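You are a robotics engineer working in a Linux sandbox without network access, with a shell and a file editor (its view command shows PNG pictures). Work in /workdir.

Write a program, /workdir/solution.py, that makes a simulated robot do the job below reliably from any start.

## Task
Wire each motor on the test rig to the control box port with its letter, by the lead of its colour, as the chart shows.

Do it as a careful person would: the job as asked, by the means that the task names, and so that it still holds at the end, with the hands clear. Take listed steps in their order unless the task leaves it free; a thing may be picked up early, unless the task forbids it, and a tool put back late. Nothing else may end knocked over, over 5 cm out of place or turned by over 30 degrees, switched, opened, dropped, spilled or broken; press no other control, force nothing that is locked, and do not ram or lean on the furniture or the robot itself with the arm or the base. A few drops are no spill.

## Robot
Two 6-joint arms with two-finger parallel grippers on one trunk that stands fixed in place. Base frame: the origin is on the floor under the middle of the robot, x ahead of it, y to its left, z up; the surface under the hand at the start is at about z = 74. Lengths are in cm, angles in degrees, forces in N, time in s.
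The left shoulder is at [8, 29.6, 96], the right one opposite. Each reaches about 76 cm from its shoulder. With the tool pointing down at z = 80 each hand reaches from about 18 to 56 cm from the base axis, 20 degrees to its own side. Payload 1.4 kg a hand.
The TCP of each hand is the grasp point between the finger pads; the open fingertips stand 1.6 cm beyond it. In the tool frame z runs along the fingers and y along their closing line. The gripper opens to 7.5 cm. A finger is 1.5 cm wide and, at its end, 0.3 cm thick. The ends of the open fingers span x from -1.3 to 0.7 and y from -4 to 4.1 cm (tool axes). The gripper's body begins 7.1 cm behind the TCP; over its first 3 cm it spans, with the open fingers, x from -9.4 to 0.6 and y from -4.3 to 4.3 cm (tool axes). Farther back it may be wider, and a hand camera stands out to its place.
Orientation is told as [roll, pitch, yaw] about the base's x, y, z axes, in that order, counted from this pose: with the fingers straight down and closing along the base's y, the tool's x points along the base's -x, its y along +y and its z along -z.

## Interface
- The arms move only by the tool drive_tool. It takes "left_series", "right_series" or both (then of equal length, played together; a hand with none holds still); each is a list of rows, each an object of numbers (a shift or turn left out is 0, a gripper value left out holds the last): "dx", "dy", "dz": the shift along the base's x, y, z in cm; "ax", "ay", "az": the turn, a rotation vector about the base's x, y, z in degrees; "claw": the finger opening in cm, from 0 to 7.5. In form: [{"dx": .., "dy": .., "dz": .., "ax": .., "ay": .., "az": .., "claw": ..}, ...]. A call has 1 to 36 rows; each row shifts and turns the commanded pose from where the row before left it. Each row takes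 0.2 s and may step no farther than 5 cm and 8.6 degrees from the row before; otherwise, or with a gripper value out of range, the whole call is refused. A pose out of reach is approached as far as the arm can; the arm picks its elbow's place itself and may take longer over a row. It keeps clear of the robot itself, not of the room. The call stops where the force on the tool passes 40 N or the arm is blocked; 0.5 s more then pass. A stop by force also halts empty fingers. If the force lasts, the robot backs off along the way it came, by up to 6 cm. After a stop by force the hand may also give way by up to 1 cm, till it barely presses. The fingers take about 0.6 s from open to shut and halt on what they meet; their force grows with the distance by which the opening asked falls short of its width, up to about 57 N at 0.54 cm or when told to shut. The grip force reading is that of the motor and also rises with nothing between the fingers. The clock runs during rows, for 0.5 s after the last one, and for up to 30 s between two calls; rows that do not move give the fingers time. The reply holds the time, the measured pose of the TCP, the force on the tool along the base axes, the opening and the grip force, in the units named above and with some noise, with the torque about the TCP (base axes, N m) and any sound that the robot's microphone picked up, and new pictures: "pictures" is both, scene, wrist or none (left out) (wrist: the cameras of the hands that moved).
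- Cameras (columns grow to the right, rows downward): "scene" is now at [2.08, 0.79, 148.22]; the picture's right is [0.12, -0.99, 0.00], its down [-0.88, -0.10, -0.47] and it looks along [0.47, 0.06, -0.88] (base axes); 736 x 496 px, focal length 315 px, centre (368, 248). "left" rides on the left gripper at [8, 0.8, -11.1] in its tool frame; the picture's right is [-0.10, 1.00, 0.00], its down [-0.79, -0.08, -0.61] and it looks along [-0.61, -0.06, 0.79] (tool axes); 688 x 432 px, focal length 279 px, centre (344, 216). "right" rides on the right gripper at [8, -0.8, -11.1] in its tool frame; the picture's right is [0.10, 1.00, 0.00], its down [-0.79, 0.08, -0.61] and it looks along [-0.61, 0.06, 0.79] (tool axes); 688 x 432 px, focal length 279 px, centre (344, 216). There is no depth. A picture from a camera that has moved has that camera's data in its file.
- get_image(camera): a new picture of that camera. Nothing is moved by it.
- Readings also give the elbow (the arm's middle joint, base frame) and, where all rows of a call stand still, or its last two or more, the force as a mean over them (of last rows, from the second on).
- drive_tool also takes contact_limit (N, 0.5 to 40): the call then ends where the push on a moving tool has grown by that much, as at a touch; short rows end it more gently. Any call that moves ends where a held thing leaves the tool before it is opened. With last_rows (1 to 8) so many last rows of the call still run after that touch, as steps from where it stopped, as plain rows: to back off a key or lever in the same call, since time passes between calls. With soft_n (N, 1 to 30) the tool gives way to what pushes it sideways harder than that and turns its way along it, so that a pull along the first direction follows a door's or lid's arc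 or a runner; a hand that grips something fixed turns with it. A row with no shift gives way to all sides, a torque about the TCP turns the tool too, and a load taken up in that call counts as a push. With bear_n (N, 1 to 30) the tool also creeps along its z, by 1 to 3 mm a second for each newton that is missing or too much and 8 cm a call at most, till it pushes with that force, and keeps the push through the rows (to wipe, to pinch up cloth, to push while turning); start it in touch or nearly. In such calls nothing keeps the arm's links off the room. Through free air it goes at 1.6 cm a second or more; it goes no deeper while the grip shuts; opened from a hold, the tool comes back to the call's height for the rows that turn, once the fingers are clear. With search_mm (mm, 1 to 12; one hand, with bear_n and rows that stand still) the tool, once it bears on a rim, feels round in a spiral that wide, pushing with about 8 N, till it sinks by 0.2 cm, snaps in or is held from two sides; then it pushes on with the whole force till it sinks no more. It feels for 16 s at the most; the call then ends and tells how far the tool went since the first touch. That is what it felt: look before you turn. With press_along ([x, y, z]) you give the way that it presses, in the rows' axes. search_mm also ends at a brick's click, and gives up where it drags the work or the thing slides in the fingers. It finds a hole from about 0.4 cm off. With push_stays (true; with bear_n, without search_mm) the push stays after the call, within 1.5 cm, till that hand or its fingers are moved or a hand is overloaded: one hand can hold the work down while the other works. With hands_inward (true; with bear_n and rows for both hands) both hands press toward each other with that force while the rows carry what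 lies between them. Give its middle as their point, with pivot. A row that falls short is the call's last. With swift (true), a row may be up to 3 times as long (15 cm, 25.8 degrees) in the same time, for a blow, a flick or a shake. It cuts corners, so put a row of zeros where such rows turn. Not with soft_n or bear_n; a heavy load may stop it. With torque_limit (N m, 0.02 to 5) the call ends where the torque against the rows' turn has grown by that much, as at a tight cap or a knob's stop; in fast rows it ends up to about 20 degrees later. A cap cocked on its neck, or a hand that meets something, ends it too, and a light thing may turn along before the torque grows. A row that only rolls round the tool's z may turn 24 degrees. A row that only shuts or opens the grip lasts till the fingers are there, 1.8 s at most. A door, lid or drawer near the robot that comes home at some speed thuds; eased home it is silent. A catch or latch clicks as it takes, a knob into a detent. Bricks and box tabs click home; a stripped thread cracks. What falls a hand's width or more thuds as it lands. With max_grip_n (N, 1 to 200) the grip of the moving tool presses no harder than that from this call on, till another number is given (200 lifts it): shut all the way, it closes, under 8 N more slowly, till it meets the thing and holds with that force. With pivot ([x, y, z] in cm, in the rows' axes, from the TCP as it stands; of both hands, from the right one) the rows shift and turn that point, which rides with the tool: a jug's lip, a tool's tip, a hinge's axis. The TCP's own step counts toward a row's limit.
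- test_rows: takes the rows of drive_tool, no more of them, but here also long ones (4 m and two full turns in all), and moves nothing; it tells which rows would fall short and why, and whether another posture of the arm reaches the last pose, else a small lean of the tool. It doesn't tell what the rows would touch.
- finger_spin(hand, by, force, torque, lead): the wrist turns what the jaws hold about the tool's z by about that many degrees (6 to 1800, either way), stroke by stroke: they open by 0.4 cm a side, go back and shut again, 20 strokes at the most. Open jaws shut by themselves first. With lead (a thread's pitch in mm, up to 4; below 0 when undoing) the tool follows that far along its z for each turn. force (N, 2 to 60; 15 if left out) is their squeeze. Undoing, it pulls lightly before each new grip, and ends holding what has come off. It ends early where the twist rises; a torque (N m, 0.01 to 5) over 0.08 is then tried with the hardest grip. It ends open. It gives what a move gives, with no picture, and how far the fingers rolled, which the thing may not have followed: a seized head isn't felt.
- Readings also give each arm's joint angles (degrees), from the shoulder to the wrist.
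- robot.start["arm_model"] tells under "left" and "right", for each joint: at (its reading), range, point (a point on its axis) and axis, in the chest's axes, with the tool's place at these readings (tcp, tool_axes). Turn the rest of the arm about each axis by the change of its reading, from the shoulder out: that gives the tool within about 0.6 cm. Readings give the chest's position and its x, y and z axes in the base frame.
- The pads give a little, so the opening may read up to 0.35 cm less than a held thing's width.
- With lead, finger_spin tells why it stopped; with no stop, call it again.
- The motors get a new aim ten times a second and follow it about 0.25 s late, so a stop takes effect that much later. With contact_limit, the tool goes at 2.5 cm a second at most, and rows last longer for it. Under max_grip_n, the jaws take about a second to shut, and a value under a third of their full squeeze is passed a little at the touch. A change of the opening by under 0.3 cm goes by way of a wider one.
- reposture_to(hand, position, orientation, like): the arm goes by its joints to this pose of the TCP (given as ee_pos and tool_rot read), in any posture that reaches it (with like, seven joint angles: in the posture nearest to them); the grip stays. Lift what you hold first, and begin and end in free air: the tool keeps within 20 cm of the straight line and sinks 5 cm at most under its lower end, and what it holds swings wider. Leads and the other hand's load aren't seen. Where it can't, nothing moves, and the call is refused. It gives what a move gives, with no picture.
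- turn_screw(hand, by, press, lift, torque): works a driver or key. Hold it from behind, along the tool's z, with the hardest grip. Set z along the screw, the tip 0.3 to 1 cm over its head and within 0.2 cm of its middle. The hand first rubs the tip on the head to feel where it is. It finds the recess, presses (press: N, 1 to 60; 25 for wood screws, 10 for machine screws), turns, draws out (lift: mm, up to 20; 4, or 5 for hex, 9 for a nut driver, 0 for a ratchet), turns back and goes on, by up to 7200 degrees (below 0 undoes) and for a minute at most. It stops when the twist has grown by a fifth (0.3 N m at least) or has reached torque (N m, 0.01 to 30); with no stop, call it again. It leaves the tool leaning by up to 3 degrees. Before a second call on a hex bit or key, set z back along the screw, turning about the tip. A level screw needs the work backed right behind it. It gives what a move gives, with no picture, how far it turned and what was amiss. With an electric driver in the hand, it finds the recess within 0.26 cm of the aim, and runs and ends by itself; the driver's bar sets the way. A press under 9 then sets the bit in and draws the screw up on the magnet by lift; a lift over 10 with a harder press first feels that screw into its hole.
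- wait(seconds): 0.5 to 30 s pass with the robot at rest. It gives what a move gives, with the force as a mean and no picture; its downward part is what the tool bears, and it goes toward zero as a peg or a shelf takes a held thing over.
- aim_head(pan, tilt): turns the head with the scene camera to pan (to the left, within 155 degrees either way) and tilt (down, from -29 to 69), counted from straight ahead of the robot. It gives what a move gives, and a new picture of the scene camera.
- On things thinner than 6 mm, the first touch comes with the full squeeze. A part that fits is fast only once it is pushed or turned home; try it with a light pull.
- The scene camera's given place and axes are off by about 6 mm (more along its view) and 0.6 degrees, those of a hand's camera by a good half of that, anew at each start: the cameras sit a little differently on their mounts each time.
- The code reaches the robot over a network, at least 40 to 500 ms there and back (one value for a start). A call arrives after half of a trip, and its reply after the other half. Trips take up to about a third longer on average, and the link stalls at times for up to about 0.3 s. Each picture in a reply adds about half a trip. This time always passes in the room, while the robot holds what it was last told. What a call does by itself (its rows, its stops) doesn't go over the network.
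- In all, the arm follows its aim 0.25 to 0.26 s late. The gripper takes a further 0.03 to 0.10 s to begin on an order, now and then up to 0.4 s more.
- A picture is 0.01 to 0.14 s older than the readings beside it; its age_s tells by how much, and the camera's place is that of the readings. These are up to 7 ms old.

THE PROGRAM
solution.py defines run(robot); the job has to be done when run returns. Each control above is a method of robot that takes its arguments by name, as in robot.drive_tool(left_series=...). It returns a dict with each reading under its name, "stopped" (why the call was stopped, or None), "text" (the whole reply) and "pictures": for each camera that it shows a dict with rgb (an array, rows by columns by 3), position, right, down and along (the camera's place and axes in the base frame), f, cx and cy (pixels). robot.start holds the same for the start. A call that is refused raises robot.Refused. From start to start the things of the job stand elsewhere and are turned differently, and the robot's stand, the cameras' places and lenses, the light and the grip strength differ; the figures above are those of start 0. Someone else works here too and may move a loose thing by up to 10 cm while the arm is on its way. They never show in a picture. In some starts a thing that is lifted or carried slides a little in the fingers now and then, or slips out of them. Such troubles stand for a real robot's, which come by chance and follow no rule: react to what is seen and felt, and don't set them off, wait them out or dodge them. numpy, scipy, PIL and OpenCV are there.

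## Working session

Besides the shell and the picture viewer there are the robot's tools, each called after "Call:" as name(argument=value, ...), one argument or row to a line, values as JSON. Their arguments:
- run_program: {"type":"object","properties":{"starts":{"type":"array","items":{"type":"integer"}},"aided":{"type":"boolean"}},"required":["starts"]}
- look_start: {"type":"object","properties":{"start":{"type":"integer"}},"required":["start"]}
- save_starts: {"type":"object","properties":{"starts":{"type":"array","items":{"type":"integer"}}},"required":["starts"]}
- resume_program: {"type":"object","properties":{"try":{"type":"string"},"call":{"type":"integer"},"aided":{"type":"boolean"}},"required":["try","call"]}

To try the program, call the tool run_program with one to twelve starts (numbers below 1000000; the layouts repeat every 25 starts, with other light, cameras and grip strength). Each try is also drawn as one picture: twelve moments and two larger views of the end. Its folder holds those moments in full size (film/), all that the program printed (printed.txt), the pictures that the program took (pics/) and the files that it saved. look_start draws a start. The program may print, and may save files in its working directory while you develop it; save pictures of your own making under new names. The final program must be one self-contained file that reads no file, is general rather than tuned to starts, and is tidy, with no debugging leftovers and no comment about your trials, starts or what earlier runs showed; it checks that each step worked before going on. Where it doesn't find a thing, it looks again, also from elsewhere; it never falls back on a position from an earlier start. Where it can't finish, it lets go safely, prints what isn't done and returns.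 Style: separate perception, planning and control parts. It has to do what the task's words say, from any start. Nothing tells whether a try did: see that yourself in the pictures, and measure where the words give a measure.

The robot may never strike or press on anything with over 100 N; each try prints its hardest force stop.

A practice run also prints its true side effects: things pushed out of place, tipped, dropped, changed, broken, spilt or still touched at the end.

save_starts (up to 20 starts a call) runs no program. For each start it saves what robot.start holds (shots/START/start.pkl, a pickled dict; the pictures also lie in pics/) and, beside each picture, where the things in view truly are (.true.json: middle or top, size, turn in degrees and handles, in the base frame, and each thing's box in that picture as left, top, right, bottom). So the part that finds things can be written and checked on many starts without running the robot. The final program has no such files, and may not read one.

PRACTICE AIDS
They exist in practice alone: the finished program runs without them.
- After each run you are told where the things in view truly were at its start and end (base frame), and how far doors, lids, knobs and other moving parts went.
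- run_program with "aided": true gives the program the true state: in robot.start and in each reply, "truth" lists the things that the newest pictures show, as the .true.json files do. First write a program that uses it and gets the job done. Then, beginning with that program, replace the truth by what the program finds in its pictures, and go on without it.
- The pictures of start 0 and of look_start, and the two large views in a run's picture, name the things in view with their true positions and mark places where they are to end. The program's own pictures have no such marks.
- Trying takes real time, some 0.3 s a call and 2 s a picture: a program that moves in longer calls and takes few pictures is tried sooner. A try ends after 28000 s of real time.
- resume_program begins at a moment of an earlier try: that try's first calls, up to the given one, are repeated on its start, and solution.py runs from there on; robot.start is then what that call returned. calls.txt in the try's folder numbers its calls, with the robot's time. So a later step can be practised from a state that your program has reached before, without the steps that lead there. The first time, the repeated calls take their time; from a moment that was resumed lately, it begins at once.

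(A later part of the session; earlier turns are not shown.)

```bash
cd /workdir && cat src/c_planning.py
```

```text
# ======================================================================================
# Planning
# ======================================================================================

class Kinematics:
    """One arm's joints, in the rig's frame."""

    STIFFNESS = np.array([80.0, 80.0, 80.0, 10.0, 10.0, 10.0])      # of the joints, N m a radian

    def __init__(self, model, chest):
        self.used = [i for i, axis in enumerate(model["axis"]) if length(np.array(axis)) > 0.5]
        self.home = np.array(model["at"])[self.used]
        self.limits = np.array(model["range"])[self.used].T
        self.points = carry(chest, np.array(model["point"])[self.used])
        axes = np.array(model["axis"])[self.used] @ chest[:3, :3].T
        self.axes = axes / length(axes)[:, None]
        tool = frame(model["tcp"])
        tool[:3, :3] = Rotation.from_matrix(np.array(model["tool_axes"]).T).as_matrix()
        self.tool = chest @ tool
        upper, fore = np.diff(self.points[1:4], axis=0)
        bend = np.degrees(np.arccos(upper @ fore / length(upper) / length(fore)))
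        self.limits[0, 2] = max(self.limits[0, 2], self.home[2] - bend + 15)        # the elbow stays a little bent

    def forward(self, joints):
        """The tool's pose and its Jacobian (cm and degrees for each degree)."""
        pose, axes, points = np.broadcast_to(np.eye(4), joints.shape[:-1] + (4, 4)), [], []
        for i, (axis, point) in enumerate(zip(self.axes, self.points)):
            axes.append(pose[..., :3, :3] @ axis)
            points.append(carry(pose, [point])[..., 0, :])
            pose = pose @ frame(point, (joints[..., i, None] - self.home[i]) * axis) @ frame(-point)
        pose, axes, points = pose @ self.tool, np.stack(axes, -2), np.stack(points, -2)
        levers = np.radians(np.cross(axes, place_of(pose)[..., None, :] - points))
        return pose, np.swapaxes(np.concatenate([levers, axes], -1), -1, -2)

    def inverse(self, poses, joints=None):
        """Joint angles for poses, and by how many degrees they stay off their limits (below 0: out of reach)."""
        joints = np.broadcast_to(self.home if joints is None else joints, poses.shape[:-2] + (6,))
        weight = np.array([1, 1, 1, 0.3, 0.3, 0.3])
        for _ in range(30):
            reached, jacobian = self.forward(joints)
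            error, jacobian = step_between(reached, poses) * weight, jacobian * weight[:, None]
            if length(error).max() < 0.01:
                break
            across = np.swapaxes(jacobian, -1, -2)
            change = np.linalg.solve(across @ jacobian + 3e-4 * np.eye(6), across @ error[..., None])[..., 0]
            joints = np.clip(joints + change / np.maximum(1, abs(change).max(-1, keepdims=True) / 20), *self.limits)
        room = np.minimum(joints - self.limits[0], self.limits[1] - joints).min(-1)
        return joints, np.where(length(error) < 0.1, room, -1)

    def sag(self, joints, force, point):
        """By how far the aim must lead the tool for the soft joints to push with this force at a point."""
        pose, jacobian = self.forward(joints)
        wrench = np.r_[force, np.radians(np.cross(point - place_of(pose), force))]
        torque = np.degrees(jacobian.T @ wrench) / 100
        return step_between(pose, self.forward(joints + np.degrees(torque / self.STIFFNESS))[0])


def make_grip(tilt, heading=0):
    """The tool in the plug's frame: fingertips beside the body, leaning toward the tongue by `tilt`."""
    grip = frame((0.1 - 2.25 * np.sin(np.radians(tilt + 2)), 0, 1.2), -tilt * Y)
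    grip[:3, :3] = grip[:3, :3] @ FINGERS_DOWN
    return frame(turn=heading * Z) @ grip


def aloft(x, y, z, yaw=0, pitch=0):
    """Pose of a plug in the air, with its tongue raised by `pitch`."""
    return frame((x, y, z), yaw * Z) @ frame(turn=-pitch * Y)


GRIP = make_grip(30)        # the only one with which the hand clears the rig at a slot
GRIPS = {"usual": GRIP, "steep": make_grip(8), "leaning back": make_grip(-15),
         "reversed": make_grip(25, 180), "steep and reversed": make_grip(0, 180)}
HOVER = np.array([-1.2, 0, 3.0])        # of the tool over its grasp, in level axes that turn with it
HAND_POINTS = np.vstack([corners((-9.4, -4.5, 0.7), (-5, 0, 5), (-6.5, -11)), corners((5, 10.5), (-3.5, 3.5), (-8.5, -14)),
                         finger_points(3.4, 1), finger_points(3.4, -1)])
LONGEST_SPAN, EASY_SPAN, SEATED_SPAN, LEAST_GAP = 23.0, 17.0, 27.0, 4.5     # between a lead's plugs
WAITING_Y, LANE_WIDTH = max(MOTOR_Y) + 3, 10.0
HANGING = 44.0              # a lead that is held this high by one plug hangs free

# Where a plug may be laid. The crosswise spots are for turning one round that points backward.
SPOTS = lying(*np.array([*product((-7, -10, -13), np.arange(-25.5, 48, 1.5), (0, -25, 25)),
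                         *product([-12], np.arange(-24, 44, 1.5), (-80, 80))], float).T)

# Routes on which a hanging lead comes down in its natural U: the lower plug lands, then the hand backs off sideways.
LAYOUTS = np.array([[aloft(x, y + side * across, z, -side * yaw, pitch) for x, across, z, yaw, pitch in (
    (-8, 1, HANGING, 10, 40), (-8.5, 5, 35, 10, 35), (-9.5, 11, 26, 10, 25), (-9.5, 15, 16, 6, 10), (-8, 15, 7, 0, 0),
    (-7, 13, PLUG_HALF[2], 0, 0))] for side in (1, -1) for y in np.arange(-26, 47, 2.0) if -26 <= y + 13 * side <= 47])


def heading_of(tools):
    """The yaw of the way that the hand's camera faces."""
    return yaw_of(tools @ frame(turn=90 * Z)) - 90


def hover_over(grasp):
    return shifted(grasp, carry(frame(turn=np.multiply.outer(heading_of(grasp), Z)), [HOVER])[..., 0, :])


def clear_of_rig(tools):
    points = carry(tools, HAND_POINTS)
    x, y, z = np.moveaxis(points, -1, 0)
    height = np.select([x > 9, x > 1.3, x > -0.2, x > -0.8], [22, DISC_TOP + 0.6, BOX_TOP + 0.3, BOARD_TOP + 0.2], -1)
    return ~((abs(y) < BOARD_HALF + 1) & (z < height)).any(-1)


def gap_at_slot(held, y):
    """How far the fingers will stay off the top edge of the socket at y when the plug that they hold is home."""
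    x, _, z = carry(seat_pose(y) @ np.linalg.inv(held), FINGER[4:6]).T
    return -np.interp(BOX_TOP if abs(y) < BOX_HALF else BLOCK_TOP, z, x)


def in_a_slot(plug):
    return abs(plug[2, 3] - SLOT_Z) < 0.6 and plug[0, 3] > -TONGUE_TIP - 0.3 and abs(plug[1, 3]) < BOARD_HALF


def much_alike(plugs, plug):
    change = step_between(plugs, plug)
    return (length(change[:, :3]) < 2.5) & (length(change[:, 3:]) < 45)


def past_lane(plugs, lane):
    """How far plugs lie to the left of a lane's edge, which slants as a seated cable does."""
    return plugs[:, 1, 3] - lane - 0.5 * np.clip(plugs[:, 0, 3] + 7, -6, 0)


@dataclass
class Lead:
    colour: str
    slots: tuple                # the y of its left and right slot
    seated: list                # whether a plug is home in each
    loose: tuple = ()           # poses of its other plugs, from left to right
    cable: np.ndarray = None    # places that it covers

    @property
    def done(self):
        return all(self.seated)

    @property
    def homed(self):
        return [seat_pose(y) for y, seated in zip(self.slots, self.seated) if seated]

    @property
    def plugs(self):
        return sorted([*self.loose, *self.homed], key=lambda plug: -plug[1, 3])

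    @property
    def found(self):
        return len(self.plugs) == 2

    @property
    def y(self):
        return np.mean([plug[1, 3] for plug in self.loose] or self.slots)

    @property
    def looped(self):
        """Whether the cable crosses itself: its plugs have changed sides, or it bends nearly all the way round."""
        if not self.found:
            return False
        left, right = (bend_of(plug, self.cable) for plug in self.plugs)
        return left < -120 and right > 120 or min(abs(left), abs(right)) > 250

    def side_of(self, plug):
        """1 for the plug at the left end of the lead's U, -1 for the other."""
        bend = bend_of(plug, self.cable)
        return np.sign(bend if abs(bend) > 80 else -carry(np.linalg.inv(plug), [(*self.cable.mean(0), 0)])[0, 1])

    def reaches_into(self, other):
        if len(other.cable) < 3:
            return False
        loop = cv2.convexHull(other.cable.astype(np.float32))
        return sum(cv2.pointPolygonTest(loop, tuple(place), True) > 1.5 for place in self.cable) >= 5


@dataclass
class Move:
    colour: str
    side: str           # the arm
    plug: np.ndarray    # where the plug is
    grip: np.ndarray    # the tool in the plug's frame, once it is held
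    skew: float         # by how far the fingers turn the plug as they shut
    spot: np.ndarray    # where the plug is to be laid; with a slot, only if it doesn't go in
    slot: object = None     # 0 or 1 where the plug is to go into the lead's left or right slot
    route: tuple = ()   # poses of the plug on its way, where the whole lead is to be lifted
    failed: bool = False


class Planner:
    """Chooses the next move of a plug.

    A lead that lies under another would hook it on its way, and a cable that is drawn past loose plugs
    sweeps them along. So the leads for the right half of the rig first go and wait beyond its left end.
    Then each lead in turn is walked to its slots, over nothing but leads that are already in.
    A lead that is caught, looped or out of reach is lifted clear by one plug and laid out afresh."""

    def __init__(self, arms, leads):
        self.arms, self.leads = arms, leads
        self.ways = list(product(arms, GRIPS))
        self.reach_costs = {}
        self.moves = []
        self.beneath = set()        # pairs of colours of which the first may lie under the second
        self.cables = {}            # as they lay before the last move
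        self.way_is_clear = False

    # ------------------------------------------------------------------------ costs

    def reach_cost(self, way, plugs, margin):
        """What it costs to have a plug in these poses with an arm and a grip; infinite where it can't be."""
        side, grip = way
        tools = plugs @ GRIPS[grip]
        cost = np.full(plugs.shape[:-2], np.inf)
        worth = clear_of_rig(tools) & (np.cos(np.radians(heading_of(tools))) > -0.65) \
            & (self.arms[side].gap_to_body(hover_over(tools)) > 0.5 + margin / 20)
        if worth.any():
            room = self.arms[side].room_at(tools[worth])
            cost[worth] = np.where(room > margin, 0.3 * ramp(room, margin + 15, margin), np.inf)
        return cost

    def kept_cost(self, way, plugs, margin):
        """The reach cost for a constant set of poses."""
        key = way, id(plugs)
        if key not in self.reach_costs:
            self.reach_costs[key] = self.reach_cost(way, plugs, margin)
        return self.reach_costs[key]

    def pick_cost(self, way, lead, plug):
        """The cost of taking a plug where it is, and the best skew of the grip."""
        skews = np.array([0] if in_a_slot(plug) else [0, -12, 12, -25, 25])
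        cost = self.reach_cost(way, nudged(plug, np.outer(skews, np.r_[0, 0, 0, Z])), margin=3) + (skews / 30) ** 2
        for move in self.moves:
            if move.colour == lead.colour and length(place_of(move.plug) - place_of(plug)) < 2.5:
                same = move.side == way[0] and move.grip is GRIPS[way[1]]
                cost = cost + (1 if move.failed else 0.3) * (0.3 + same * (0.3 + 0.3 * (skews == move.skew)))
        foreign = np.vstack([other.cable for other in self.leads if other is not lead])
        x, y, _ = carry(np.linalg.inv(plug), np.c_[foreign, 0 * foreign[:, 0]]).T
        covered = ramp(((abs(x + 0.5) < 1.7) & (abs(y) < 1.4)).sum(), 1, 6)
        return cost.min() + 0.4 * (way[1] != "usual") + 2 * covered, skews[cost.argmin()]

    def clutter(self, lead):
        """For each spot, the cost of what lies near it or between it and the lead."""
        cost = 0.15 * (yaw_of(SPOTS) / 25) ** 2 + 0.01 * abs(SPOTS[:, 0, 3] + 9)
        footprint = carry(SPOTS, np.outer((-2.2, -0.8, 0.6, 1.8), X))[..., None, :2]
        for other in self.leads:
            if other is lead:
                continue
            if len(other.cable):
                cost = cost + 1.5 * ramp(length(footprint - other.cable[::3]).min((1, 2)), 2.6, 0.8)
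            raised = other.cable[other.cable[:, 0] > -10]
            if any(other.seated) and len(raised):       # a finger that meets the cable here levers its plug askew
                near = ramp(length(footprint[:, :3] - raised).min(1), 3.2, 1.6) * ramp(raised[:, 0], -10, -6)
                cost = cost + 3 * near.max(1)
            for plug in other.loose:
                gap = length(footprint - carry(plug, np.outer((-1.2, 0.2, 1.6), X))[:, :2]).min((1, 2))
                beyond = (SPOTS[:, 1, 3] - plug[1, 3]) * np.sign(other.y - lead.y)
                cost = cost + np.where(gap < 2.6, np.inf, 0.6 * ramp(gap, 4.5, 2.6)) + 0.6 * ramp(beyond, -4, 0)
        return cost

    @staticmethod
    def strains(nodes):
        """For each end, the cost of its arriving at each of its nodes with the other end at each of that one's."""
        apart = place_of(nodes[0])[:, None, :2] - place_of(nodes[1])[None, :, :2]
        span, longest = length(apart), np.full(apart.shape[:2], LONGEST_SPAN)
        longest[-1, :] = longest[:, -1] = LONGEST_SPAN + 1
        cramp = 6 * (apart[..., 1] < LEAST_GAP - 1) + 0.4 * ramp(apart[..., 1], LEAST_GAP + 1.5, LEAST_GAP - 1) \
            + np.where(span < LEAST_GAP, np.inf, 0)
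        beside_loose = cramp + 0.4 * ramp(span, EASY_SPAN, LONGEST_SPAN) + 1.5 * np.maximum(span - longest, 0)
        beside_seated = cramp + np.where(span > SEATED_SPAN, np.inf, ramp(span, EASY_SPAN, SEATED_SPAN))
        left, right = beside_loose.copy(), beside_loose.T.copy()
        left[:, -1], right[:, -1] = beside_seated[:, -1], beside_seated[-1, :]
        return left, right

    # ------------------------------------------------------------------------ kinds of move

    def walk(self, lead, lane):
        """The first of the cheapest series of moves that seats a lead, or takes it to the left of a lane's edge.

        Each end goes from where it lies (node 0) over spots, and at last to its slot (the last node)."""
        if not lead.found:
            return None
        ends = [None if seated else lead.loose[0] for seated in lead.seated] if any(lead.seated) else lead.loose
        clutter = self.clutter(lead)
        nodes, take, put, skews = [], [{}, {}], [{}, {}], {}
        for end, (plug, y) in enumerate(zip(ends, lead.slots)):
            seat = seat_pose(y)[None]
            nodes.append(seat if plug is None else np.concatenate([plug[None], SPOTS, seat]))
            for way in self.ways if plug is not None else ():
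                first, skews[end, way] = self.pick_cost(way, lead, plug)
                usual = way[1] == "usual"
                if usual or np.isfinite(first):
                    spots = self.kept_cost(way, SPOTS, margin=15)
                    home = self.arms[way[0]].seating_cost(y) if usual and lane is None else np.inf
                    take[end][way] = np.r_[first, spots + (0 if usual else np.inf), np.inf]
                    put[end][way] = 1 + np.r_[np.inf, np.where(much_alike(SPOTS, plug), np.inf, spots + clutter), home]

        arrival = self.strains(nodes)
        to_go = np.full(arrival[0].shape, np.inf)
        if lane is None:
            to_go[-1, -1] = 0
        else:
            past = [past_lane(poses, lane) for poses in nodes]
            to_go = np.add.outer(*(np.where(room >= 0, 0.02 * room, np.inf) for room in past))
        best = (np.inf,)
        for _ in range(6):
            for end, table in enumerate((to_go, to_go.T)):
                for way in take[end]:
                    onward = table + arrival[end] + put[end][way][:, None]
                    np.minimum(table, take[end][way][:, None] + onward.min(0), out=table)
                    if take[end][way][0] + onward[:, 0].min() < best[0]:
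                        best = (take[end][way][0] + onward[:, 0].min(), end, way, onward[:, 0].argmin())
        DBG('plan', lead.colour, lane, round(best[0], 2))  # DBG
        if np.isinf(best[0]):
            return None
        _, end, way, node = best
        slot = end if node == len(nodes[end]) - 1 else None
        if slot is not None:
            away = length(place_of(nodes[end]) - place_of(nodes[end][-1]))
            node = (put[end][way] + arrival[end][:, 0] + 0.1 * away)[:-1].argmin()
        return Move(lead.colour, way[0], ends[end], GRIPS[way[1]], skews[end, way], nodes[end][node], slot)

    def lifts(self, lead, aim):
        """Costs and moves that lift a whole lead clear by one plug and lay it out afresh, near y = aim."""
        first, last = LAYOUTS[:, [0, -1], 1, 3].T
        crowd = 0.03 * abs((first + last) / 2 - aim)
        for other in self.leads:
            if other is not lead and len(other.cable):
                inside = ramp(abs(other.cable[:, 1] - (0.45 * first + 0.55 * last)[:, None]), 12, 8).mean(1)
                crowd = crowd + (0.3 if other.done else 5) * inside
        for plug in lead.homed or lead.loose:
            aside = np.array([0, 5, -5, 10, -10, 16, -16])
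            rises = np.array([[aloft(-13, y - shift / 2, 22, 0, 20), aloft(-13, y, HANGING, 0, 45)]
                              for shift, y in zip(aside, lead.cable[:, 1].mean() + aside)])
            for way in product(self.arms, ("usual", "steep")):
                pick, skew = self.pick_cost(way, lead, plug)
                if np.isfinite(pick):
                    rise = self.reach_cost(way, rises, margin=5).sum(1) + 0.02 * abs(aside)
                    layout = self.kept_cost(way, LAYOUTS, margin=5).mean(1) + crowd + 3 * ((last - first) * lead.side_of(plug) < 0)
                    *route, spot = *rises[rise.argmin()], *LAYOUTS[layout.argmin()]
                    yield pick + rise.min() + layout.min(), Move(lead.colour, way[0], plug, GRIPS[way[1]], skew, spot, route=route)

    def shifts(self, lead):
        """Costs and moves that merely put a plug where it is easier to take."""
        for way, plug in product(self.ways, lead.loose):
            pick, skew = self.pick_cost(way, lead, plug)
            if np.isfinite(pick):
                away = length(place_of(SPOTS) - place_of(plug))
                put = self.kept_cost(way, SPOTS, margin=15) + self.clutter(lead) + 0.1 * abs(away - 8)
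                yield pick + put.min(), Move(lead.colour, way[0], plug, GRIPS[way[1]], skew, SPOTS[put.argmin()])

    def side_for(self, y):
        """The arm that reaches a slot best."""
        return min(self.arms, key=lambda side: self.arms[side].seating_cost(y) - 0.01 * self.arms[side].sign * y)

    def pressing(self, lead, y):
        """The move that presses home a plug that is in its slot."""
        side, plug = self.side_for(y), seat_pose(y)
        put = self.kept_cost((side, "usual"), SPOTS, margin=15) + self.clutter(lead) + 0.2 * length(place_of(SPOTS - plug))
        return Move(lead.colour, side, plug, GRIP, 0, SPOTS[put.argmin()], lead.slots.index(y))

    @staticmethod
    def cheapest(options):
        cost, move = min(options, key=lambda option: option[0], default=(np.inf, None))
        DBG('plan cheapest', round(cost, 2))  # DBG
        return move if np.isfinite(cost) else None

    # ------------------------------------------------------------------------ what comes next

    def note_layers(self):
        """Keeps track of which lead may lie under which. One that was carried onto another lies on top."""
        last = self.moves[-1] if self.moves else None
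        for lead, other in combinations(self.leads, 2):
            pairs = {(lead.colour, other.colour), (other.colour, lead.colour)}
            if not (lead.reaches_into(other) or other.reaches_into(lead)):
                self.beneath -= pairs
                continue
            is_new = not pairs & self.beneath
            if is_new:
                self.beneath |= pairs
            for top, under in ((lead, other), (other, lead)):
                if last and last.colour == top.colour and (is_new or last.route and not last.failed) and self.has_stayed(under):
                    self.beneath = (self.beneath | pairs) - {(top.colour, under.colour)}
        self.cables = {lead.colour: lead.cable for lead in self.leads}
        DBG('plan layers', sorted(a[0] + '<' + b[0] for a, b in self.beneath))  # DBG

    def has_stayed(self, lead):
        before = self.cables[lead.colour]
        return len(before) > 0 and np.median(KDTree(before).query(lead.cable)[0]) < 4

    def agenda(self):
        """The leads that are still to be moved, the most urgent first, each with its lane if it has to wait."""
        left = sorted((lead for lead in self.leads if not lead.done and sum(lead.slots) > 0), key=lambda lead: -lead.y)
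        right = sorted((lead for lead in self.leads if not lead.done and sum(lead.slots) < 0), key=lambda lead: lead.y)
        lanes = [(lead, WAITING_Y + LANE_WIDTH * i) for i, lead in enumerate(right)]
        in_the_way = [(lead, lane) for lead, lane in reversed(lanes) if not any(lead.seated)
                      and not (lead.found and (past_lane(np.array(lead.loose), lane) > -1.5).all())]
        self.way_is_clear |= not in_the_way or any(any(lead.seated) for lead in self.leads)
        started_first = sorted(left + right, key=lambda lead: not any(lead.seated))
        return ([] if self.way_is_clear else in_the_way) + [(lead, None) for lead in started_first]

    def move_for(self, lead, lane):
        failed = [move.failed for move in self.moves if move.colour == lead.colour]
        stuck = failed[::-1][:3 + sum(lead.seated)] == [True] * (3 + sum(lead.seated))
        above = [] if any(lead.seated) else [other for other in self.leads if (lead.colour, other.colour) in self.beneath]
        step = self.walk(lead, lane)
        if step and not (stuck or above or lead.looped and not any(lead.seated)):
            return step
        aim = np.mean(lead.slots) if lane is None else lane + 2
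        options = list(self.lifts(lead, aim))
        for other in above:
            if not any(other.seated):
                options += [(cost + 0.8, move) for cost, move in self.lifts(other, lead.y - 18 * np.sign(aim - lead.y))]
        return self.cheapest(options) or step or self.cheapest(self.shifts(lead))

    def next_move(self):
        """The next move, or None where no lead that is still to be wired has one."""
        def setbacks(item):
            return sum(move.failed and move.colour == item[0].colour for move in self.moves) // 8

        self.note_layers()
        for lead, lane in sorted(self.agenda(), key=setbacks):
            move = self.move_for(lead, lane)
            if move is not None:
                self.moves.append(move)
                return move
        return None
```

```bash
cd /workdir && cat src/b_perception.py
```

```text
# ======================================================================================
# Perception
# ======================================================================================

# Mixes of red, green and blue that tell each colour from greys, even under a glossy highlight.
CHROMA = {"red": (1, -1.2, 0), "green": (-1, 1, 0), "blue": (-1, 0, 1), "yellow": (0, 1, -1.05)}
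# How each colour shifts the wood's logarithms of red over green and of green over blue.
CABLE_TINT = {"red": (1, 0), "green": (-0.95, 0.3), "blue": (-0.4, -0.92), "yellow": (0, 1)}


class Image:
    """A picture, with maps that tell how much each pixel looks like each material."""

    def __init__(self, picture):
        self.rgb = self.balanced(picture["rgb"].astype(np.float32))
        self.f, self.centre = picture["f"], np.array([picture["cx"], picture["cy"]])
        self.given_pose = frame(picture["position"])
        axes = np.array([picture["right"], picture["down"], picture["along"]]).T
        self.given_pose[:3, :3] = Rotation.from_matrix(axes).as_matrix()
        self.hidden = np.zeros(self.rgb.shape[:2], np.float32)

        red, green, blue = cv2.split(cv2.GaussianBlur(self.rgb, (0, 0), 0.5))
        warm, deep = np.log((red + 8) / (green + 8)), np.log((green + 8) / (blue + 8))
        top = np.maximum(np.maximum(red, green), blue)
        lit = ramp(top, 22, 40)
        greenish = (0.21 - warm) * ramp(deep, 0.15, 0.33) * ramp(red, 205, 175)
        self.tint = {"red": lit * (warm - 0.6 * deep) * ramp(deep, -0.1, 0.1) / 0.9,
                     "green": lit * greenish,
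                     "blue": lit * (0.3 - deep) * ramp(red, 160, 130),
                     "yellow": lit * (deep - 1.5 * warm - 0.06) * ramp(greenish, 0.35, 0.15) / 0.8}
        self.like = {"red": ramp(self.tint["red"], 0.28, 0.6), "green": ramp(self.tint["green"], 0.25, 0.55),
                     "blue": ramp(self.tint["blue"], 0.36, 0.62), "yellow": ramp(self.tint["yellow"], 0.28, 0.6)}
        vivid = np.max(list(self.like.values()), axis=0)
        dark = ramp(top, 120, 65) * (1 - vivid)
        pale = ramp(deep, 0.32, 0.22) * (1 - vivid) * (1 - dark)
        self.like.update(vivid=vivid, dark=dark, pale=pale, wood=1 - vivid - dark - pale,
                         bright=pale * ramp(np.minimum(red, blue), 115, 165))

    @staticmethod
    def balanced(rgb):
        """The picture with brightness and colour cast evened out on the table's wood."""
        few = rgb[::4, ::4].reshape(-1, 3)
        warm, deep = -np.diff(np.log(few + 8), axis=1).T
        wood = (warm > 0.05) & (warm < 0.45) & (deep > 0.25) & (deep < 0.65) & (few[:, 0] > 100)
        return rgb * np.float32(WOOD / np.median(few[wood], axis=0)) if wood.mean() > 0.02 else rgb

    def project(self, camera, points):
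        local = carry(np.linalg.inv(camera), points)
        return self.centre + self.f * local[..., :2] / np.maximum(local[..., 2:], 0.5)

    def rays(self, camera, pixels):
        pixels = np.atleast_2d(pixels)
        local = np.c_[(pixels - self.centre) / self.f, np.ones(len(pixels))]
        return local @ camera[:3, :3].T

    def on_level(self, camera, pixels, z):
        """Where the rays of these pixels meet the level z."""
        rays = self.rays(camera, pixels)
        return place_of(camera) + rays * (z - camera[2, 3]) / np.minimum(rays[:, 2:], -1e-3)

    def without(self, camera, bodies):
        """The picture with the pixels hidden that these convex bodies cover."""
        image = copy(self)
        image.hidden = self.hidden.copy()
        for points in bodies:
            fill(image.hidden, self.project(camera, points), 1)
        return image


def fill(layer, pixels, value):
    hull = cv2.convexHull(np.clip(pixels, -2e4, 2e4).astype(np.float32))
    cv2.fillConvexPoly(layer, np.round((hull - 0.5) * 16).astype(np.int32), value, shift=4)


def sample(layer, pixels, outside=0.0, method=cv2.INTER_LINEAR):
    """Values of a map at an array (one or two axes) of pixel places."""
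    grid = np.clip(pixels - 0.5, -50, 5000).astype(np.float32)
    values = cv2.remap(layer, grid if grid.ndim == 3 else grid[None], None, method, borderValue=outside)
    return values if grid.ndim == 3 else values[0]


def search(score, spread, rounds=5, count=300):
    """The parameters near zero with the best score, by sampling ever closer round the best."""
    random = np.random.default_rng(0)
    best, spread = np.zeros(len(spread)), np.asarray(spread, float)
    for stage in range(rounds):
        trials = best + spread * random.standard_normal((count, len(spread)))
        trials[0] = best
        scores = score(trials, stage)
        elite = trials[np.argsort(-scores)[:count // 12]]
        best, spread = elite[0], np.maximum(elite.std(axis=0), 0.4 * spread)
    return best, scores.max()


@dataclass
class Edges:
    """Points on edges of a model; `rise` leads to the side that is brighter in `layer`."""
    points: np.ndarray
    tangents: np.ndarray
    rise: np.ndarray
    layer: np.ndarray

    @staticmethod
    def along(segments):
        rows = []
        for start, end, count, rise, layer in segments:
            start, end = np.array(start, float), np.array(end, float)
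            rows += [(start + (end - start) * (i + 1) / (count + 1), (end - start) / length(end - start), rise, layer)
                     for i in range(count)]
        return Edges(*(np.array(column) for column in zip(*rows)))

    def moved(self, pose):
        return Edges(carry(pose, self.points), self.tangents @ pose[:3, :3].T, self.rise @ pose[:3, :3].T, self.layer)


def find_edges(image, camera, edges, radius):
    """Seeks each edge point across its edge. Gives the pixels found, the normals and which are sound."""
    pixels = image.project(camera, edges.points)
    along = image.project(camera, edges.points + 0.01 * edges.tangents) - pixels
    along /= length(along)[:, None] + 1e-12
    normals = along[:, ::-1] * [1, -1]
    normals *= np.sign(((image.project(camera, edges.points + 0.01 * edges.rise) - pixels) * normals).sum(1))[:, None]
    offsets = np.arange(-radius - 1, radius + 1.01, 0.25)
    line = pixels[:, None] + normals[:, None] * offsets[:, None]
    profile = sum(sample(image.rgb, line + k * along[:, None], method=cv2.INTER_CUBIC) for k in (-1, 0, 1)) / 3
    contrast = np.zeros((len(pixels), len(offsets) - 6))
    for layer in set(edges.layer):
        rows = edges.layer == layer
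        if layer in CHROMA:
            level = profile[rows] @ CHROMA[layer]
            contrast[rows] = 1.5 * (level[:, 6:] - level[:, :-6])
        elif layer in image.like:
            inside = sample(image.like[layer], line[rows, 3:-3] + 2.5 * normals[rows, None])
            beyond = sample(image.like[layer], line[rows, 3:-3] - 2.5 * normals[rows, None])
            contrast[rows] = length(profile[rows, 6:] - profile[rows, :-6]) * ramp(inside - beyond, 0.2, 0.6)
        else:
            level = profile[rows].min(axis=2) if layer == "white" else profile[rows].max(axis=2)
            contrast[rows] = 1.5 * (level[:, 6:] - level[:, :-6])
    offsets, each = offsets[3:-3], np.arange(len(pixels))
    peak = np.zeros_like(contrast)
    peak[:, 1:-1] = contrast[:, 1:-1] * (contrast[:, 1:-1] >= np.maximum(contrast[:, :-2], contrast[:, 2:]))
    best = np.clip((peak * np.exp(-0.5 * (offsets / radius) ** 2)).argmax(1), 1, len(offsets) - 2)
    before, top, after = (contrast[each, best + k] for k in (-1, 0, 1))
    fine = np.clip(0.5 * (before - after) / np.minimum(before - 2 * top + after, -1e-6), -1, 1)
    found = pixels + normals * (offsets[best] + 0.25 * fine)[:, None]
    in_view = np.max([sample(image.hidden, pixels + k * normals, outside=1) for k in (-3, 0, 3)], axis=0) < 0.01
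    return found, normals, in_view & (peak[each, best] > 14), in_view


@dataclass
class Fit:
    step: np.ndarray            # the parameters found
    information: np.ndarray     # what the picture alone tells of them
    matched: int                # edge points that lie on an edge of the picture
    visible: int


def fit_edges(image, model, covariance, radii, expected=None):
    """Fits parameters so that model(parameters) = (camera, edges) lies on the picture's edges."""
    prior = np.linalg.inv(covariance)
    step = np.zeros(len(prior))
    expected = step if expected is None else expected
    for radius in radii:
        camera, edges = model(step)
        found, normals, sound, in_view = find_edges(image, camera, edges, radius)

        def misfit(parameters):
            camera, edges = model(parameters)
            return ((image.project(camera, edges.points) - found) * normals).sum(1)[sound]

        error = misfit(step)
        slope = np.array([(misfit(step + 1e-3 * unit) - error) / 1e-3 for unit in np.eye(len(step))]).T
        change = np.zeros(len(step))
        for _ in range(8):
            weight = (1 + ((error + slope @ change) / (0.45 * radius)) ** 2) ** -2 / (0.35 * radius) ** 2
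            information = slope.T @ (slope * weight[:, None])
            change = -np.linalg.solve(information + prior, slope.T @ (weight * error) + prior @ (step - expected))
        step = step + change
    return Fit(step, information, int((abs(error + slope @ change) < 0.8).sum()), int(in_view.sum()))


# ---------------------------------------------------------------------------- the hand

def calibrate_mount(image, mount, width):
    """The hand camera's pose in the tool's frame, from the outline of the open fingers."""
    segments = []
    for side in (1, -1):
        p = finger_points(width, side)
        segments += [(p[0], p[1], 2, Z, "light"), (p[1], p[2], 10, side * Y, "light"),
                     (p[2], p[3], 14, side * Y, "light"), (p[0], p[4], 5, -side * Y, "light"),
                     (p[4], p[5], 10, -side * Y, "light")]
    edges = Edges.along(segments)
    fit = fit_edges(image, lambda step: (nudged(mount, step), edges), np.diag([0.3] * 3 + [0.25] * 3) ** 2,
                    (20, 20, 14, 10, 6, 4, 3, 2, 2))
    return nudged(mount, fit.step), fit.matched / len(edges.points)


# ---------------------------------------------------------------------------- the rig

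def rig_patches():
    """Points on the rig and round it, by material."""
    pale = [corners([0], np.arange(-8.7, 8.8, 1.45), (1.8, 2.5, 4.2)), corners([0.3, 2.5], (-8.7, -4.4, 0, 4.4, 8.7), [BOX_TOP])]
    wood = [corners((-1.6, -0.5), np.arange(-27, 27.1, 3), [0.4]), corners([0.3, 1.5], (-19.75, -11.5, -9.7, 9.7, 11.5, 19.75), [1.05])]
    dark, vivid = [corners([0], PORT_Y.values(), [SLOT_Z])], []
    for y in MOTOR_Y:
        pale.append(corners([0], y + np.array([-1, 0, 1]), (2.1, 2.6, 4.2)))
        dark.append(corners([0], [y], [SLOT_Z]))
        dark.append(corners([MOTOR_FRONT], y + np.array([-1.7, 1.7]), (3.2, 4.2, 5.1)))
        vivid.append(corners(DISC_X + np.array([-1.1, 0.0]), y + np.array([-1.1, 1.1]), [DISC_TOP - 0.15]))
        vivid.append(corners([0.7], y + np.array([-2.2, 2.2]), [PLATE_Z]))
    return {name: np.vstack(points) for name, points in dict(pale=pale, wood=wood, dark=dark, vivid=vivid).items()}


def rig_edges():
    """The straight edges of the rig, as seen from the front."""
    segments = [((BOARD_FRONT, -BOARD_HALF, 0), (BOARD_FRONT, BOARD_HALF, 0), 40, -Z, "light"),
                ((BOARD_FRONT, -BOARD_HALF, BOARD_TOP), (BOARD_FRONT, BOARD_HALF, BOARD_TOP), 40, Z, "light"),
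                ((0, -BOX_HALF, BOX_BOTTOM), (0, BOX_HALF, BOX_BOTTOM), 20, Z, "white"),
                ((0, -BOX_HALF, BOX_TOP), (0, BOX_HALF, BOX_TOP), 20, Z, "white")]
    (wide, high), front = SLOT_HALF, MOTOR_FRONT
    for side in (1, -1):
        segments.append(((0, side * BOX_HALF, BOX_BOTTOM), (0, side * BOX_HALF, BOX_TOP), 8, -side * Y, "white"))
        segments.append(((BOARD_FRONT, side * BOARD_HALF, 0), (BOARD_FRONT, side * BOARD_HALF, BOARD_TOP), 3, side * Y, "light"))
        for y in (*PORT_Y.values(), *MOTOR_Y):
            z = SLOT_Z + side * high
            segments.append(((0, y - 0.8 * wide, z), (0, y + 0.8 * wide, z), 4, side * Z, "light"))
            segments.append(((0, y + side * wide, SLOT_Z - high / 2), (0, y + side * wide, SLOT_Z + high / 2), 3, side * Y, "light"))
        for y in MOTOR_Y:
            edge = y + side * BLOCK_HALF
            segments.append(((0, edge, BLOCK_BOTTOM), (0, edge, BLOCK_TOP), 5, -side * Y, "white"))
    for y in MOTOR_Y:
        left, right = y + BLOCK_HALF, y - BLOCK_HALF
        segments += [((0, left, BLOCK_BOTTOM), (0, right, BLOCK_BOTTOM), 4, Z, "white"),
                     ((BLOCK_DEPTH, left, BLOCK_TOP), (BLOCK_DEPTH, right, BLOCK_TOP), 4, -X, "white"),
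                     ((front, y - 1.7, MOTOR_BAND_TOP), (front, y + 1.7, MOTOR_BAND_TOP), 6, Z, "light"),
                     ((PLATE_FRONT, y - PLATE_HALF, PLATE_Z), (PLATE_FRONT, y + PLATE_HALF, PLATE_Z), 6, X, "vivid")]
    return segments


def outline(image, camera, points, layer, spacing, shortest=0.0):
    """Segments of the outline of a convex body."""
    hull = points[cv2.convexHull(image.project(camera, points).astype(np.float32), returnPoints=False)[:, 0]]
    return [(a, b, max(1, round(length(b - a) / spacing)), points.mean(0) - (a + b) / 2, layer)
            for a, b in zip(hull, np.roll(hull, 1, axis=0)) if length(b - a) > shortest]


RIG_PATCHES, RIG_EDGES = rig_patches(), rig_edges()
DISC_RIM = np.array([(DISC_X + DISC_RADIUS * np.cos(a), DISC_RADIUS * np.sin(a), z)
                     for a in np.arange(16) * np.pi / 8 for z in (DISC_TOP, DISC_TOP - DISC_THICK)])


def rig_likeness(image, cameras, blur):
    """For each of these camera poses: how well the picture shows the rig's materials in their places."""
    total = 0
    for name, points in RIG_PATCHES.items():
        layer = np.where(image.hidden > 0, 0.3, image.like[name]).astype(np.float32)
        total = total + sample(cv2.GaussianBlur(layer, (0, 0), blur), image.project(cameras, points), 0.3).mean(-1)
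    return total / len(RIG_PATCHES)


def find_rig(image):
    """The rig's pose in the base frame from a scene picture, and how well it matches."""
    grid = np.array(list(product(np.arange(36, 66, 1.5), np.arange(-30, 31, 1.5), (-16, -8, 0, 8, 16))))
    poses = frame(np.c_[grid[:, :2], np.full(len(grid), TABLE_HEIGHT)], grid[:, 2:] * Z)
    rig = poses[rig_likeness(image, np.linalg.inv(poses) @ image.given_pose, 2.5).argmax()]

    def score(steps, stage):
        return rig_likeness(image, np.linalg.inv(nudged(rig, steps)) @ image.given_pose, max(2 - 0.4 * stage, 0.6))

    step, match = search(score, (0.8, 0.8, 0.8, 0, 0, 3), rounds=7)
    return nudged(rig, step), match


def motor_places(image, camera):
    """The y of the motor of each colour, from the discs on their shafts."""
    rim = corners(DISC_X + np.array([-0.9, 0, 0.9]), (-0.9, 0, 0.9), [DISC_TOP])
    seen = [[sample(image.like[colour], image.project(camera, rim + y * Y)).mean() for y in MOTOR_Y] for colour in COLOURS]
    return {colour: MOTOR_Y[np.argmax(row)] for colour, row in zip(COLOURS, seen) if max(row) > 0.2}


def locate_hand(image, tool, mount, covariance):
    """The true pose of the tool from the rig in its camera's picture, given an estimate and its covariance."""
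    root = np.linalg.cholesky(covariance)
    start = tool
    if np.sqrt(np.diag(covariance)[3:]).max() > 1.0:
        def score(units, stage):
            cameras = nudged(tool, units @ root.T) @ mount
            return rig_likeness(image, cameras, max(7 - 1.2 * stage, 1)) - 0.002 * (units ** 2).sum(1)
        start = nudged(tool, root @ search(score, np.ones(6), rounds=8, count=500)[0])
    segments = list(RIG_EDGES)
    for y in MOTOR_Y:
        segments += outline(image, start @ mount, DISC_RIM + y * Y, "vivid", 0.7)
    edges = Edges.along(segments)
    fit = fit_edges(image, lambda step: (nudged(start, step) @ mount, edges), covariance,
                    (6, 5, 4, 3, 2, 2, 1.5), step_between(start, tool))
    return nudged(start, fit.step), fit


# ---------------------------------------------------------------------------- plugs and cables

PLUG_HULL = np.array([corner * (PLUG_HALF - PLUG_CHAMFER * (1 - axis))
                      for corner in corners((-1, 1), (-1, 1), (-1, 1)) for axis in np.eye(3)])


class PlugMatcher:
    """Scores poses of a plug near a place by casting the picture's rays at its parts."""

    def __init__(self, image, camera, colour, place, reach=3.0, gloss=0.0):
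        """With `gloss` near 1, the upper face may lack its colour."""
        radius = reach * image.f / length(place - place_of(camera))
        steps = np.linspace(-radius, radius, 33)
        offsets = np.array([(u, v) for u in steps for v in steps if np.hypot(u, v) <= radius])
        pixels = image.project(camera, [place]) + offsets
        pixels = pixels[sample(image.hidden, pixels, outside=1) < 0.5]
        own, pale, dark, tint = (sample(layer, pixels) if len(pixels) else np.zeros(0) for layer in (
            image.like[colour], image.like["bright"], image.like["dark"], image.tint[colour]))
        cable = ramp(tint, 0.08, 0.35)
        self.gain = {"body": 2 * own - 1, "top": (2 - gloss) * own - 1 + gloss, "tongue": 1.8 * pale - 0.2 - own,
                     "boot": 2.2 * dark - 0.3 - 0.3 * own, "cable": cable - 0.2}
        self.rays, self.eye = image.rays(camera, pixels).astype(np.float32), place_of(camera)
        self.area = (2 * reach / 32) ** 2

    def __call__(self, poses):
        """The matching area, in square cm, for each pose."""
        rotation = poses[:, :3, :3].astype(np.float32)
        eye = np.einsum("hi,hij->hj", self.eye - place_of(poses), rotation).astype(np.float32)
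        inverse = 1 / (np.einsum("ni,hij->jhn", self.rays, rotation, optimize=True) + np.float32(1e-9))
        nearest = np.full(inverse.shape[1:], np.inf, np.float32)
        value = np.zeros_like(nearest)
        for name, low, high in PLUG_PARTS:
            a, b = ((np.float32(bound) - eye).T[..., None] * inverse for bound in (low, high))
            entries = np.minimum(a, b)
            enter, leave = entries.max(0), np.maximum(a, b).min(0)
            hit = (leave > enter) & (enter < nearest)
            gain = np.where(entries[2] == enter, self.gain["top"], self.gain[name]) if name == "body" else self.gain[name]
            nearest, value = np.where(hit, enter, nearest), np.where(hit, gain, value)
        return value.sum(1) * self.area


def lying(x, y, yaw, on_side=False):
    """Pose of a plug that lies on the table."""
    x, y, yaw = np.broadcast_arrays(x, y, yaw)
    pose = frame(np.stack([x, y, 0 * x + PLUG_HALF[1 if on_side else 2]], axis=-1), yaw[..., None] * Z)
    return pose @ frame(turn=90 * on_side * X)


def match_lying(matcher, place, on_side=False, yaw=None):
    """The best pose of a plug on the table near a place, and its score."""
    yaws = np.arange(-180, 180, 10.0)
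    scores = matcher(lying(place[0], place[1], yaws, on_side))
    first = np.array([place[0], place[1], yaws[(scores + (0 if yaw is None else 0.3 * np.cos(np.radians(yaws - yaw)))).argmax()]])
    step, score = search(lambda steps, _: matcher(lying(*(first + steps).T, on_side)), (0.25, 0.25, 8), rounds=3, count=48)
    return lying(*(first + step), on_side), score


def colour_peaks(layer, blur, least):
    """Pixel places of the blobs of a map, the strongest first."""
    smooth = cv2.GaussianBlur(layer, (0, 0), blur)
    size = 2 * int(1.5 * blur) + 1
    rows, columns = np.nonzero((smooth >= cv2.dilate(smooth, np.ones((size, size)))) & (smooth > least))
    order = np.argsort(-smooth[rows, columns])
    return np.c_[columns, rows][order] + 0.5


def find_loose_plugs(image, camera, colour, in_slots):
    """Poses of the plugs of a colour that lie on the table, given the poses of those that are in slots."""
    image = image.without(camera, [carry(plug, PLUG_HULL * 1.3) for plug in in_slots])
    layer = image.like[colour].copy()
    fill(layer, image.project(camera, corners((0.2, 7), (-29, 29), (1, 9))), 0)
    plugs = []
    while len(plugs) + len(in_slots) < 2:
        peaks = colour_peaks(layer * (1 - image.hidden), 0.55 * image.f / length(place_of(camera)), 0.3)
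        places = image.on_level(camera, peaks, 0.7) if len(peaks) else np.zeros((0, 3))
        x, y = places[:, 0], abs(places[:, 1])
        places = places[(x > -40) & (x < np.where(y < 29, 0.5, 8)) & (y < 60)]
        found = [match_lying(PlugMatcher(image, camera, colour, place), place) for place in places[:4 - len(plugs)]]
        pose, score = max(found, key=lambda match: match[1], default=(None, 0))
        if score < 1.0:
            break
        plugs.append(pose)
        image = image.without(camera, [carry(pose, PLUG_HULL * 1.1)])
    return plugs


def fit_plug(image, camera, colour, pose, spread, radii=(5, 4, 3, 2, 1.5), spacing=0.2):
    """Refines a plug's pose on its outline. The spread is along and about the plug's own axes."""
    local = np.linalg.inv(pose) @ camera
    edges = Edges.along(outline(image, local, PLUG_HULL, colour, spacing, 0.5))
    fit = fit_edges(image, lambda step: (local, edges.moved(frame(step[:3], step[3:]))), np.diag(spread) ** 2, radii)
    return pose @ frame(fit.step[:3], fit.step[3:]), fit


def find_plug_near(image, camera, colour, expected, within):
    """The plug on the table that a hand's picture shows near an expected pose: (pose, on its side) or None."""
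    scale = image.f / length(place_of(expected) - place_of(camera))
    peaks = colour_peaks(image.like[colour], 0.45 * scale, 0.35)
    places = image.on_level(camera, peaks, 0.65) if len(peaks) else np.zeros((0, 3))
    matches = []
    for place in places[length(places - place_of(expected)) < within][:3]:
        matcher = PlugMatcher(image, camera, colour, place, gloss=0.5)
        for on_side in (False, True):
            pose, score = match_lying(matcher, place, on_side, yaw_of(expected))
            if score > 2.0:
                matches.append((score - length(place - place_of(expected)), pose, on_side))
    if not matches:
        return None
    _, pose, on_side = max(matches, key=lambda match: match[0])
    spread = (0.5, 0.04, 0.5, 3, 8, 2) if on_side else (0.5, 0.5, 0.04, 3, 2, 8)
    return fit_plug(image, camera, colour, pose, spread)[0], on_side


def cover_on(image, camera, colour, plug):
    """How many square cm of other leads a hand's picture shows on a plug and close beside it."""
    zone = np.zeros_like(image.hidden)
    fill(zone, image.project(camera, carry(lying(plug[0, 3], plug[1, 3], yaw_of(plug)), corners((-2.4, 1.4), (-1, 1), (-0.2, 0.6)))), 1)
    foreign = np.max([image.like[other] for other in COLOURS if other != colour], axis=0) > 0.7
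    return (zone * foreign * (1 - image.hidden)).sum() * (length(place_of(plug) - place_of(camera)) / image.f) ** 2


def find_held_plug(image, mount, colour, expected):
    """The pose, in the tool's frame, of the plug between the fingers, or None.

    It is taken to be about where it was, unless its outline fits much better where it may have slid to."""
    matcher = PlugMatcher(image, mount, colour, place_of(expected), reach=2.2, gloss=0.85)
    slide = np.array([0.15, 0.05, 0.3, 1, 8, 1])

    def score(steps, _):
        return matcher(expected @ frame(steps[:, :3], steps[:, 3:])) - 0.03 * ((steps / slide) ** 2).sum(1)

    step, match = search(score, slide, rounds=5, count=96)
    if match < 1.0:
        return None
    (still, as_still), (slid, as_slid) = (
        fit_plug(image, mount, colour, pose, spread, (4, 3, 2, 1.5), spacing=0.12) for pose, spread in (
            (expected, (0.05, 0.04, 0.08, 0.7, 1.5, 1)), (expected @ frame(step[:3], step[3:]), (0.05, 0.05, 0.15, 1, 5, 1))))
    pose, fit = (slid, as_slid) if as_slid.matched > as_still.matched + 3 else (still, as_still)
    DBG('held', step, step_between(np.eye(4), np.linalg.inv(expected) @ pose), round(match, 1), 'SLID' if pose is slid else '', as_still.matched, as_slid.matched, fit.matched, fit.visible)  # DBG
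    return pose if fit.matched >= 6 else None


def sits_in_slot(image, camera, colour, y):
    """Whether a scene picture shows a plug of this colour at the slot."""
    body = carry(seat_pose(y), corners((-0.9, -0.2), (-0.3, 0.3), [0.5]))
    return sample(image.like[colour], image.project(camera, body)).mean() > 0.4


def seat_error(image, camera, colour, y):
    """How far a hand's picture shows the rear of a plug off its place in a slot, or None where it is not seen."""
    pivot, rear = frame((0.3, y, SLOT_Z)), (-0.3 - 2 * PLUG_HALF[0]) * X
    local = np.linalg.inv(pivot) @ camera
    edges = Edges.along(outline(image, local, carry(np.linalg.inv(pivot) @ seat_pose(y), PLUG_HULL), colour, 0.15, 0.5))
    fit = fit_edges(image, lambda step: (local, edges.moved(frame(step[:3], step[3:]))),
                    np.diag([0.2, 0.05, 0.05, 3, 6, 6]) ** 2, (6, 5, 4, 3, 2, 1.5))
    sight = rear - place_of(local)
    shift = carry(frame(fit.step[:3], fit.step[3:]), [rear])[0] - rear
    DBG('seat', colour, y, shift, round(length(np.cross(shift, sight)) / length(sight), 2), fit.matched, fit.visible, len(edges.points))  # DBG
    return length(np.cross(shift, sight)) / length(sight) if fit.matched > 0.55 * len(edges.points) else None


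def find_cables(image, camera, plugs):
    """For each colour, the places on the table that its cable covers, given the poses of its plugs.

    A cable is thinner than the picture's blur, so its colour is told by the way in which it tints the wood."""
    tints = [image.tint[colour].astype(np.float32) for colour in COLOURS]
    thin = np.any([(cv2.morphologyEx(tint, cv2.MORPH_TOPHAT, np.ones((7, 7))) > 0.13) & (tint > 0.13) for tint in tints], axis=0)
    hue = -np.diff(np.log(cv2.GaussianBlur(image.rgb, (0, 0), 0.8) + 8), axis=2)
    ground = cv2.medianBlur(np.clip(image.rgb, 0, 255).astype(np.uint8), 13) + 8.0
    shifts = (hue + np.diff(np.log(ground), axis=2)) @ np.array([CABLE_TINT[colour] for colour in COLOURS]).T
    kind = shifts.argmax(2)
    thin |= (cv2.morphologyEx(image.rgb[..., 0], cv2.MORPH_BLACKHAT, np.ones((5, 5))) > 40) & (shifts.max(2) > 0.07)
    table = (ground[..., 0] > np.maximum(110, 1.2 * ground[..., 2])) | (cv2.blur(image.like["vivid"], (9, 9)) > 0.1)
    inland = cv2.erode(np.uint8(table), np.ones((5, 5))) > 0
    places = {}
    for index, colour in enumerate(COLOURS):
        mask = np.uint8(thin & inland & (kind == index))
        _, labels, stats, _ = cv2.connectedComponentsWithStats(mask)
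        rows, columns = np.nonzero(mask & (stats[labels, cv2.CC_STAT_AREA] > 7))
        points = image.on_level(camera, np.c_[columns, rows] + 0.5, 0.4)[:, :2]
        points = points[(points[:, 0] < -1) | (abs(points[:, 1]) > BOARD_HALF)]
        points = np.unique(np.round(points * 3) / 3, axis=0)
        ends = [carry(plug, np.outer(np.arange(-3, 2), X))[:, :2] for plug in plugs[colour]]
        places[colour] = linked(points, np.vstack(ends + [np.zeros((0, 2))]), gap=2.8)
    return places


def bend_of(plug, cable):
    """By how many degrees a cable turns counterclockwise on its way from a plug: about 180 from a left plug."""
    tree, turns = KDTree(cable), np.arange(-50, 51, 5)
    place, heading = carry(plug, [-2.4 * X])[0, :2], yaw_of(plug) + 180
    for _ in range(26):
        angles = np.radians(heading + turns)
        ways = np.c_[np.cos(angles), np.sin(angles)]
        gaps = tree.query(place + np.multiply.outer((0.7, 1.4, 2.1), ways), k=4)[0].mean((0, 2)) + 0.002 * abs(turns)
        if gaps.min() > 1.1:
            break
        place, heading = place + ways[gaps.argmin()], heading + turns[gaps.argmin()]
    return heading - yaw_of(plug) - 180


def linked(points, seeds, gap):
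    """The seeds and those points that a chain of short gaps joins to them."""
    points = np.vstack([seeds, points])
    tree = KDTree(points)
    _, labels = connected_components(tree.sparse_distance_matrix(tree, gap), directed=False)
    return points[np.isin(labels, labels[:len(seeds)])]
```

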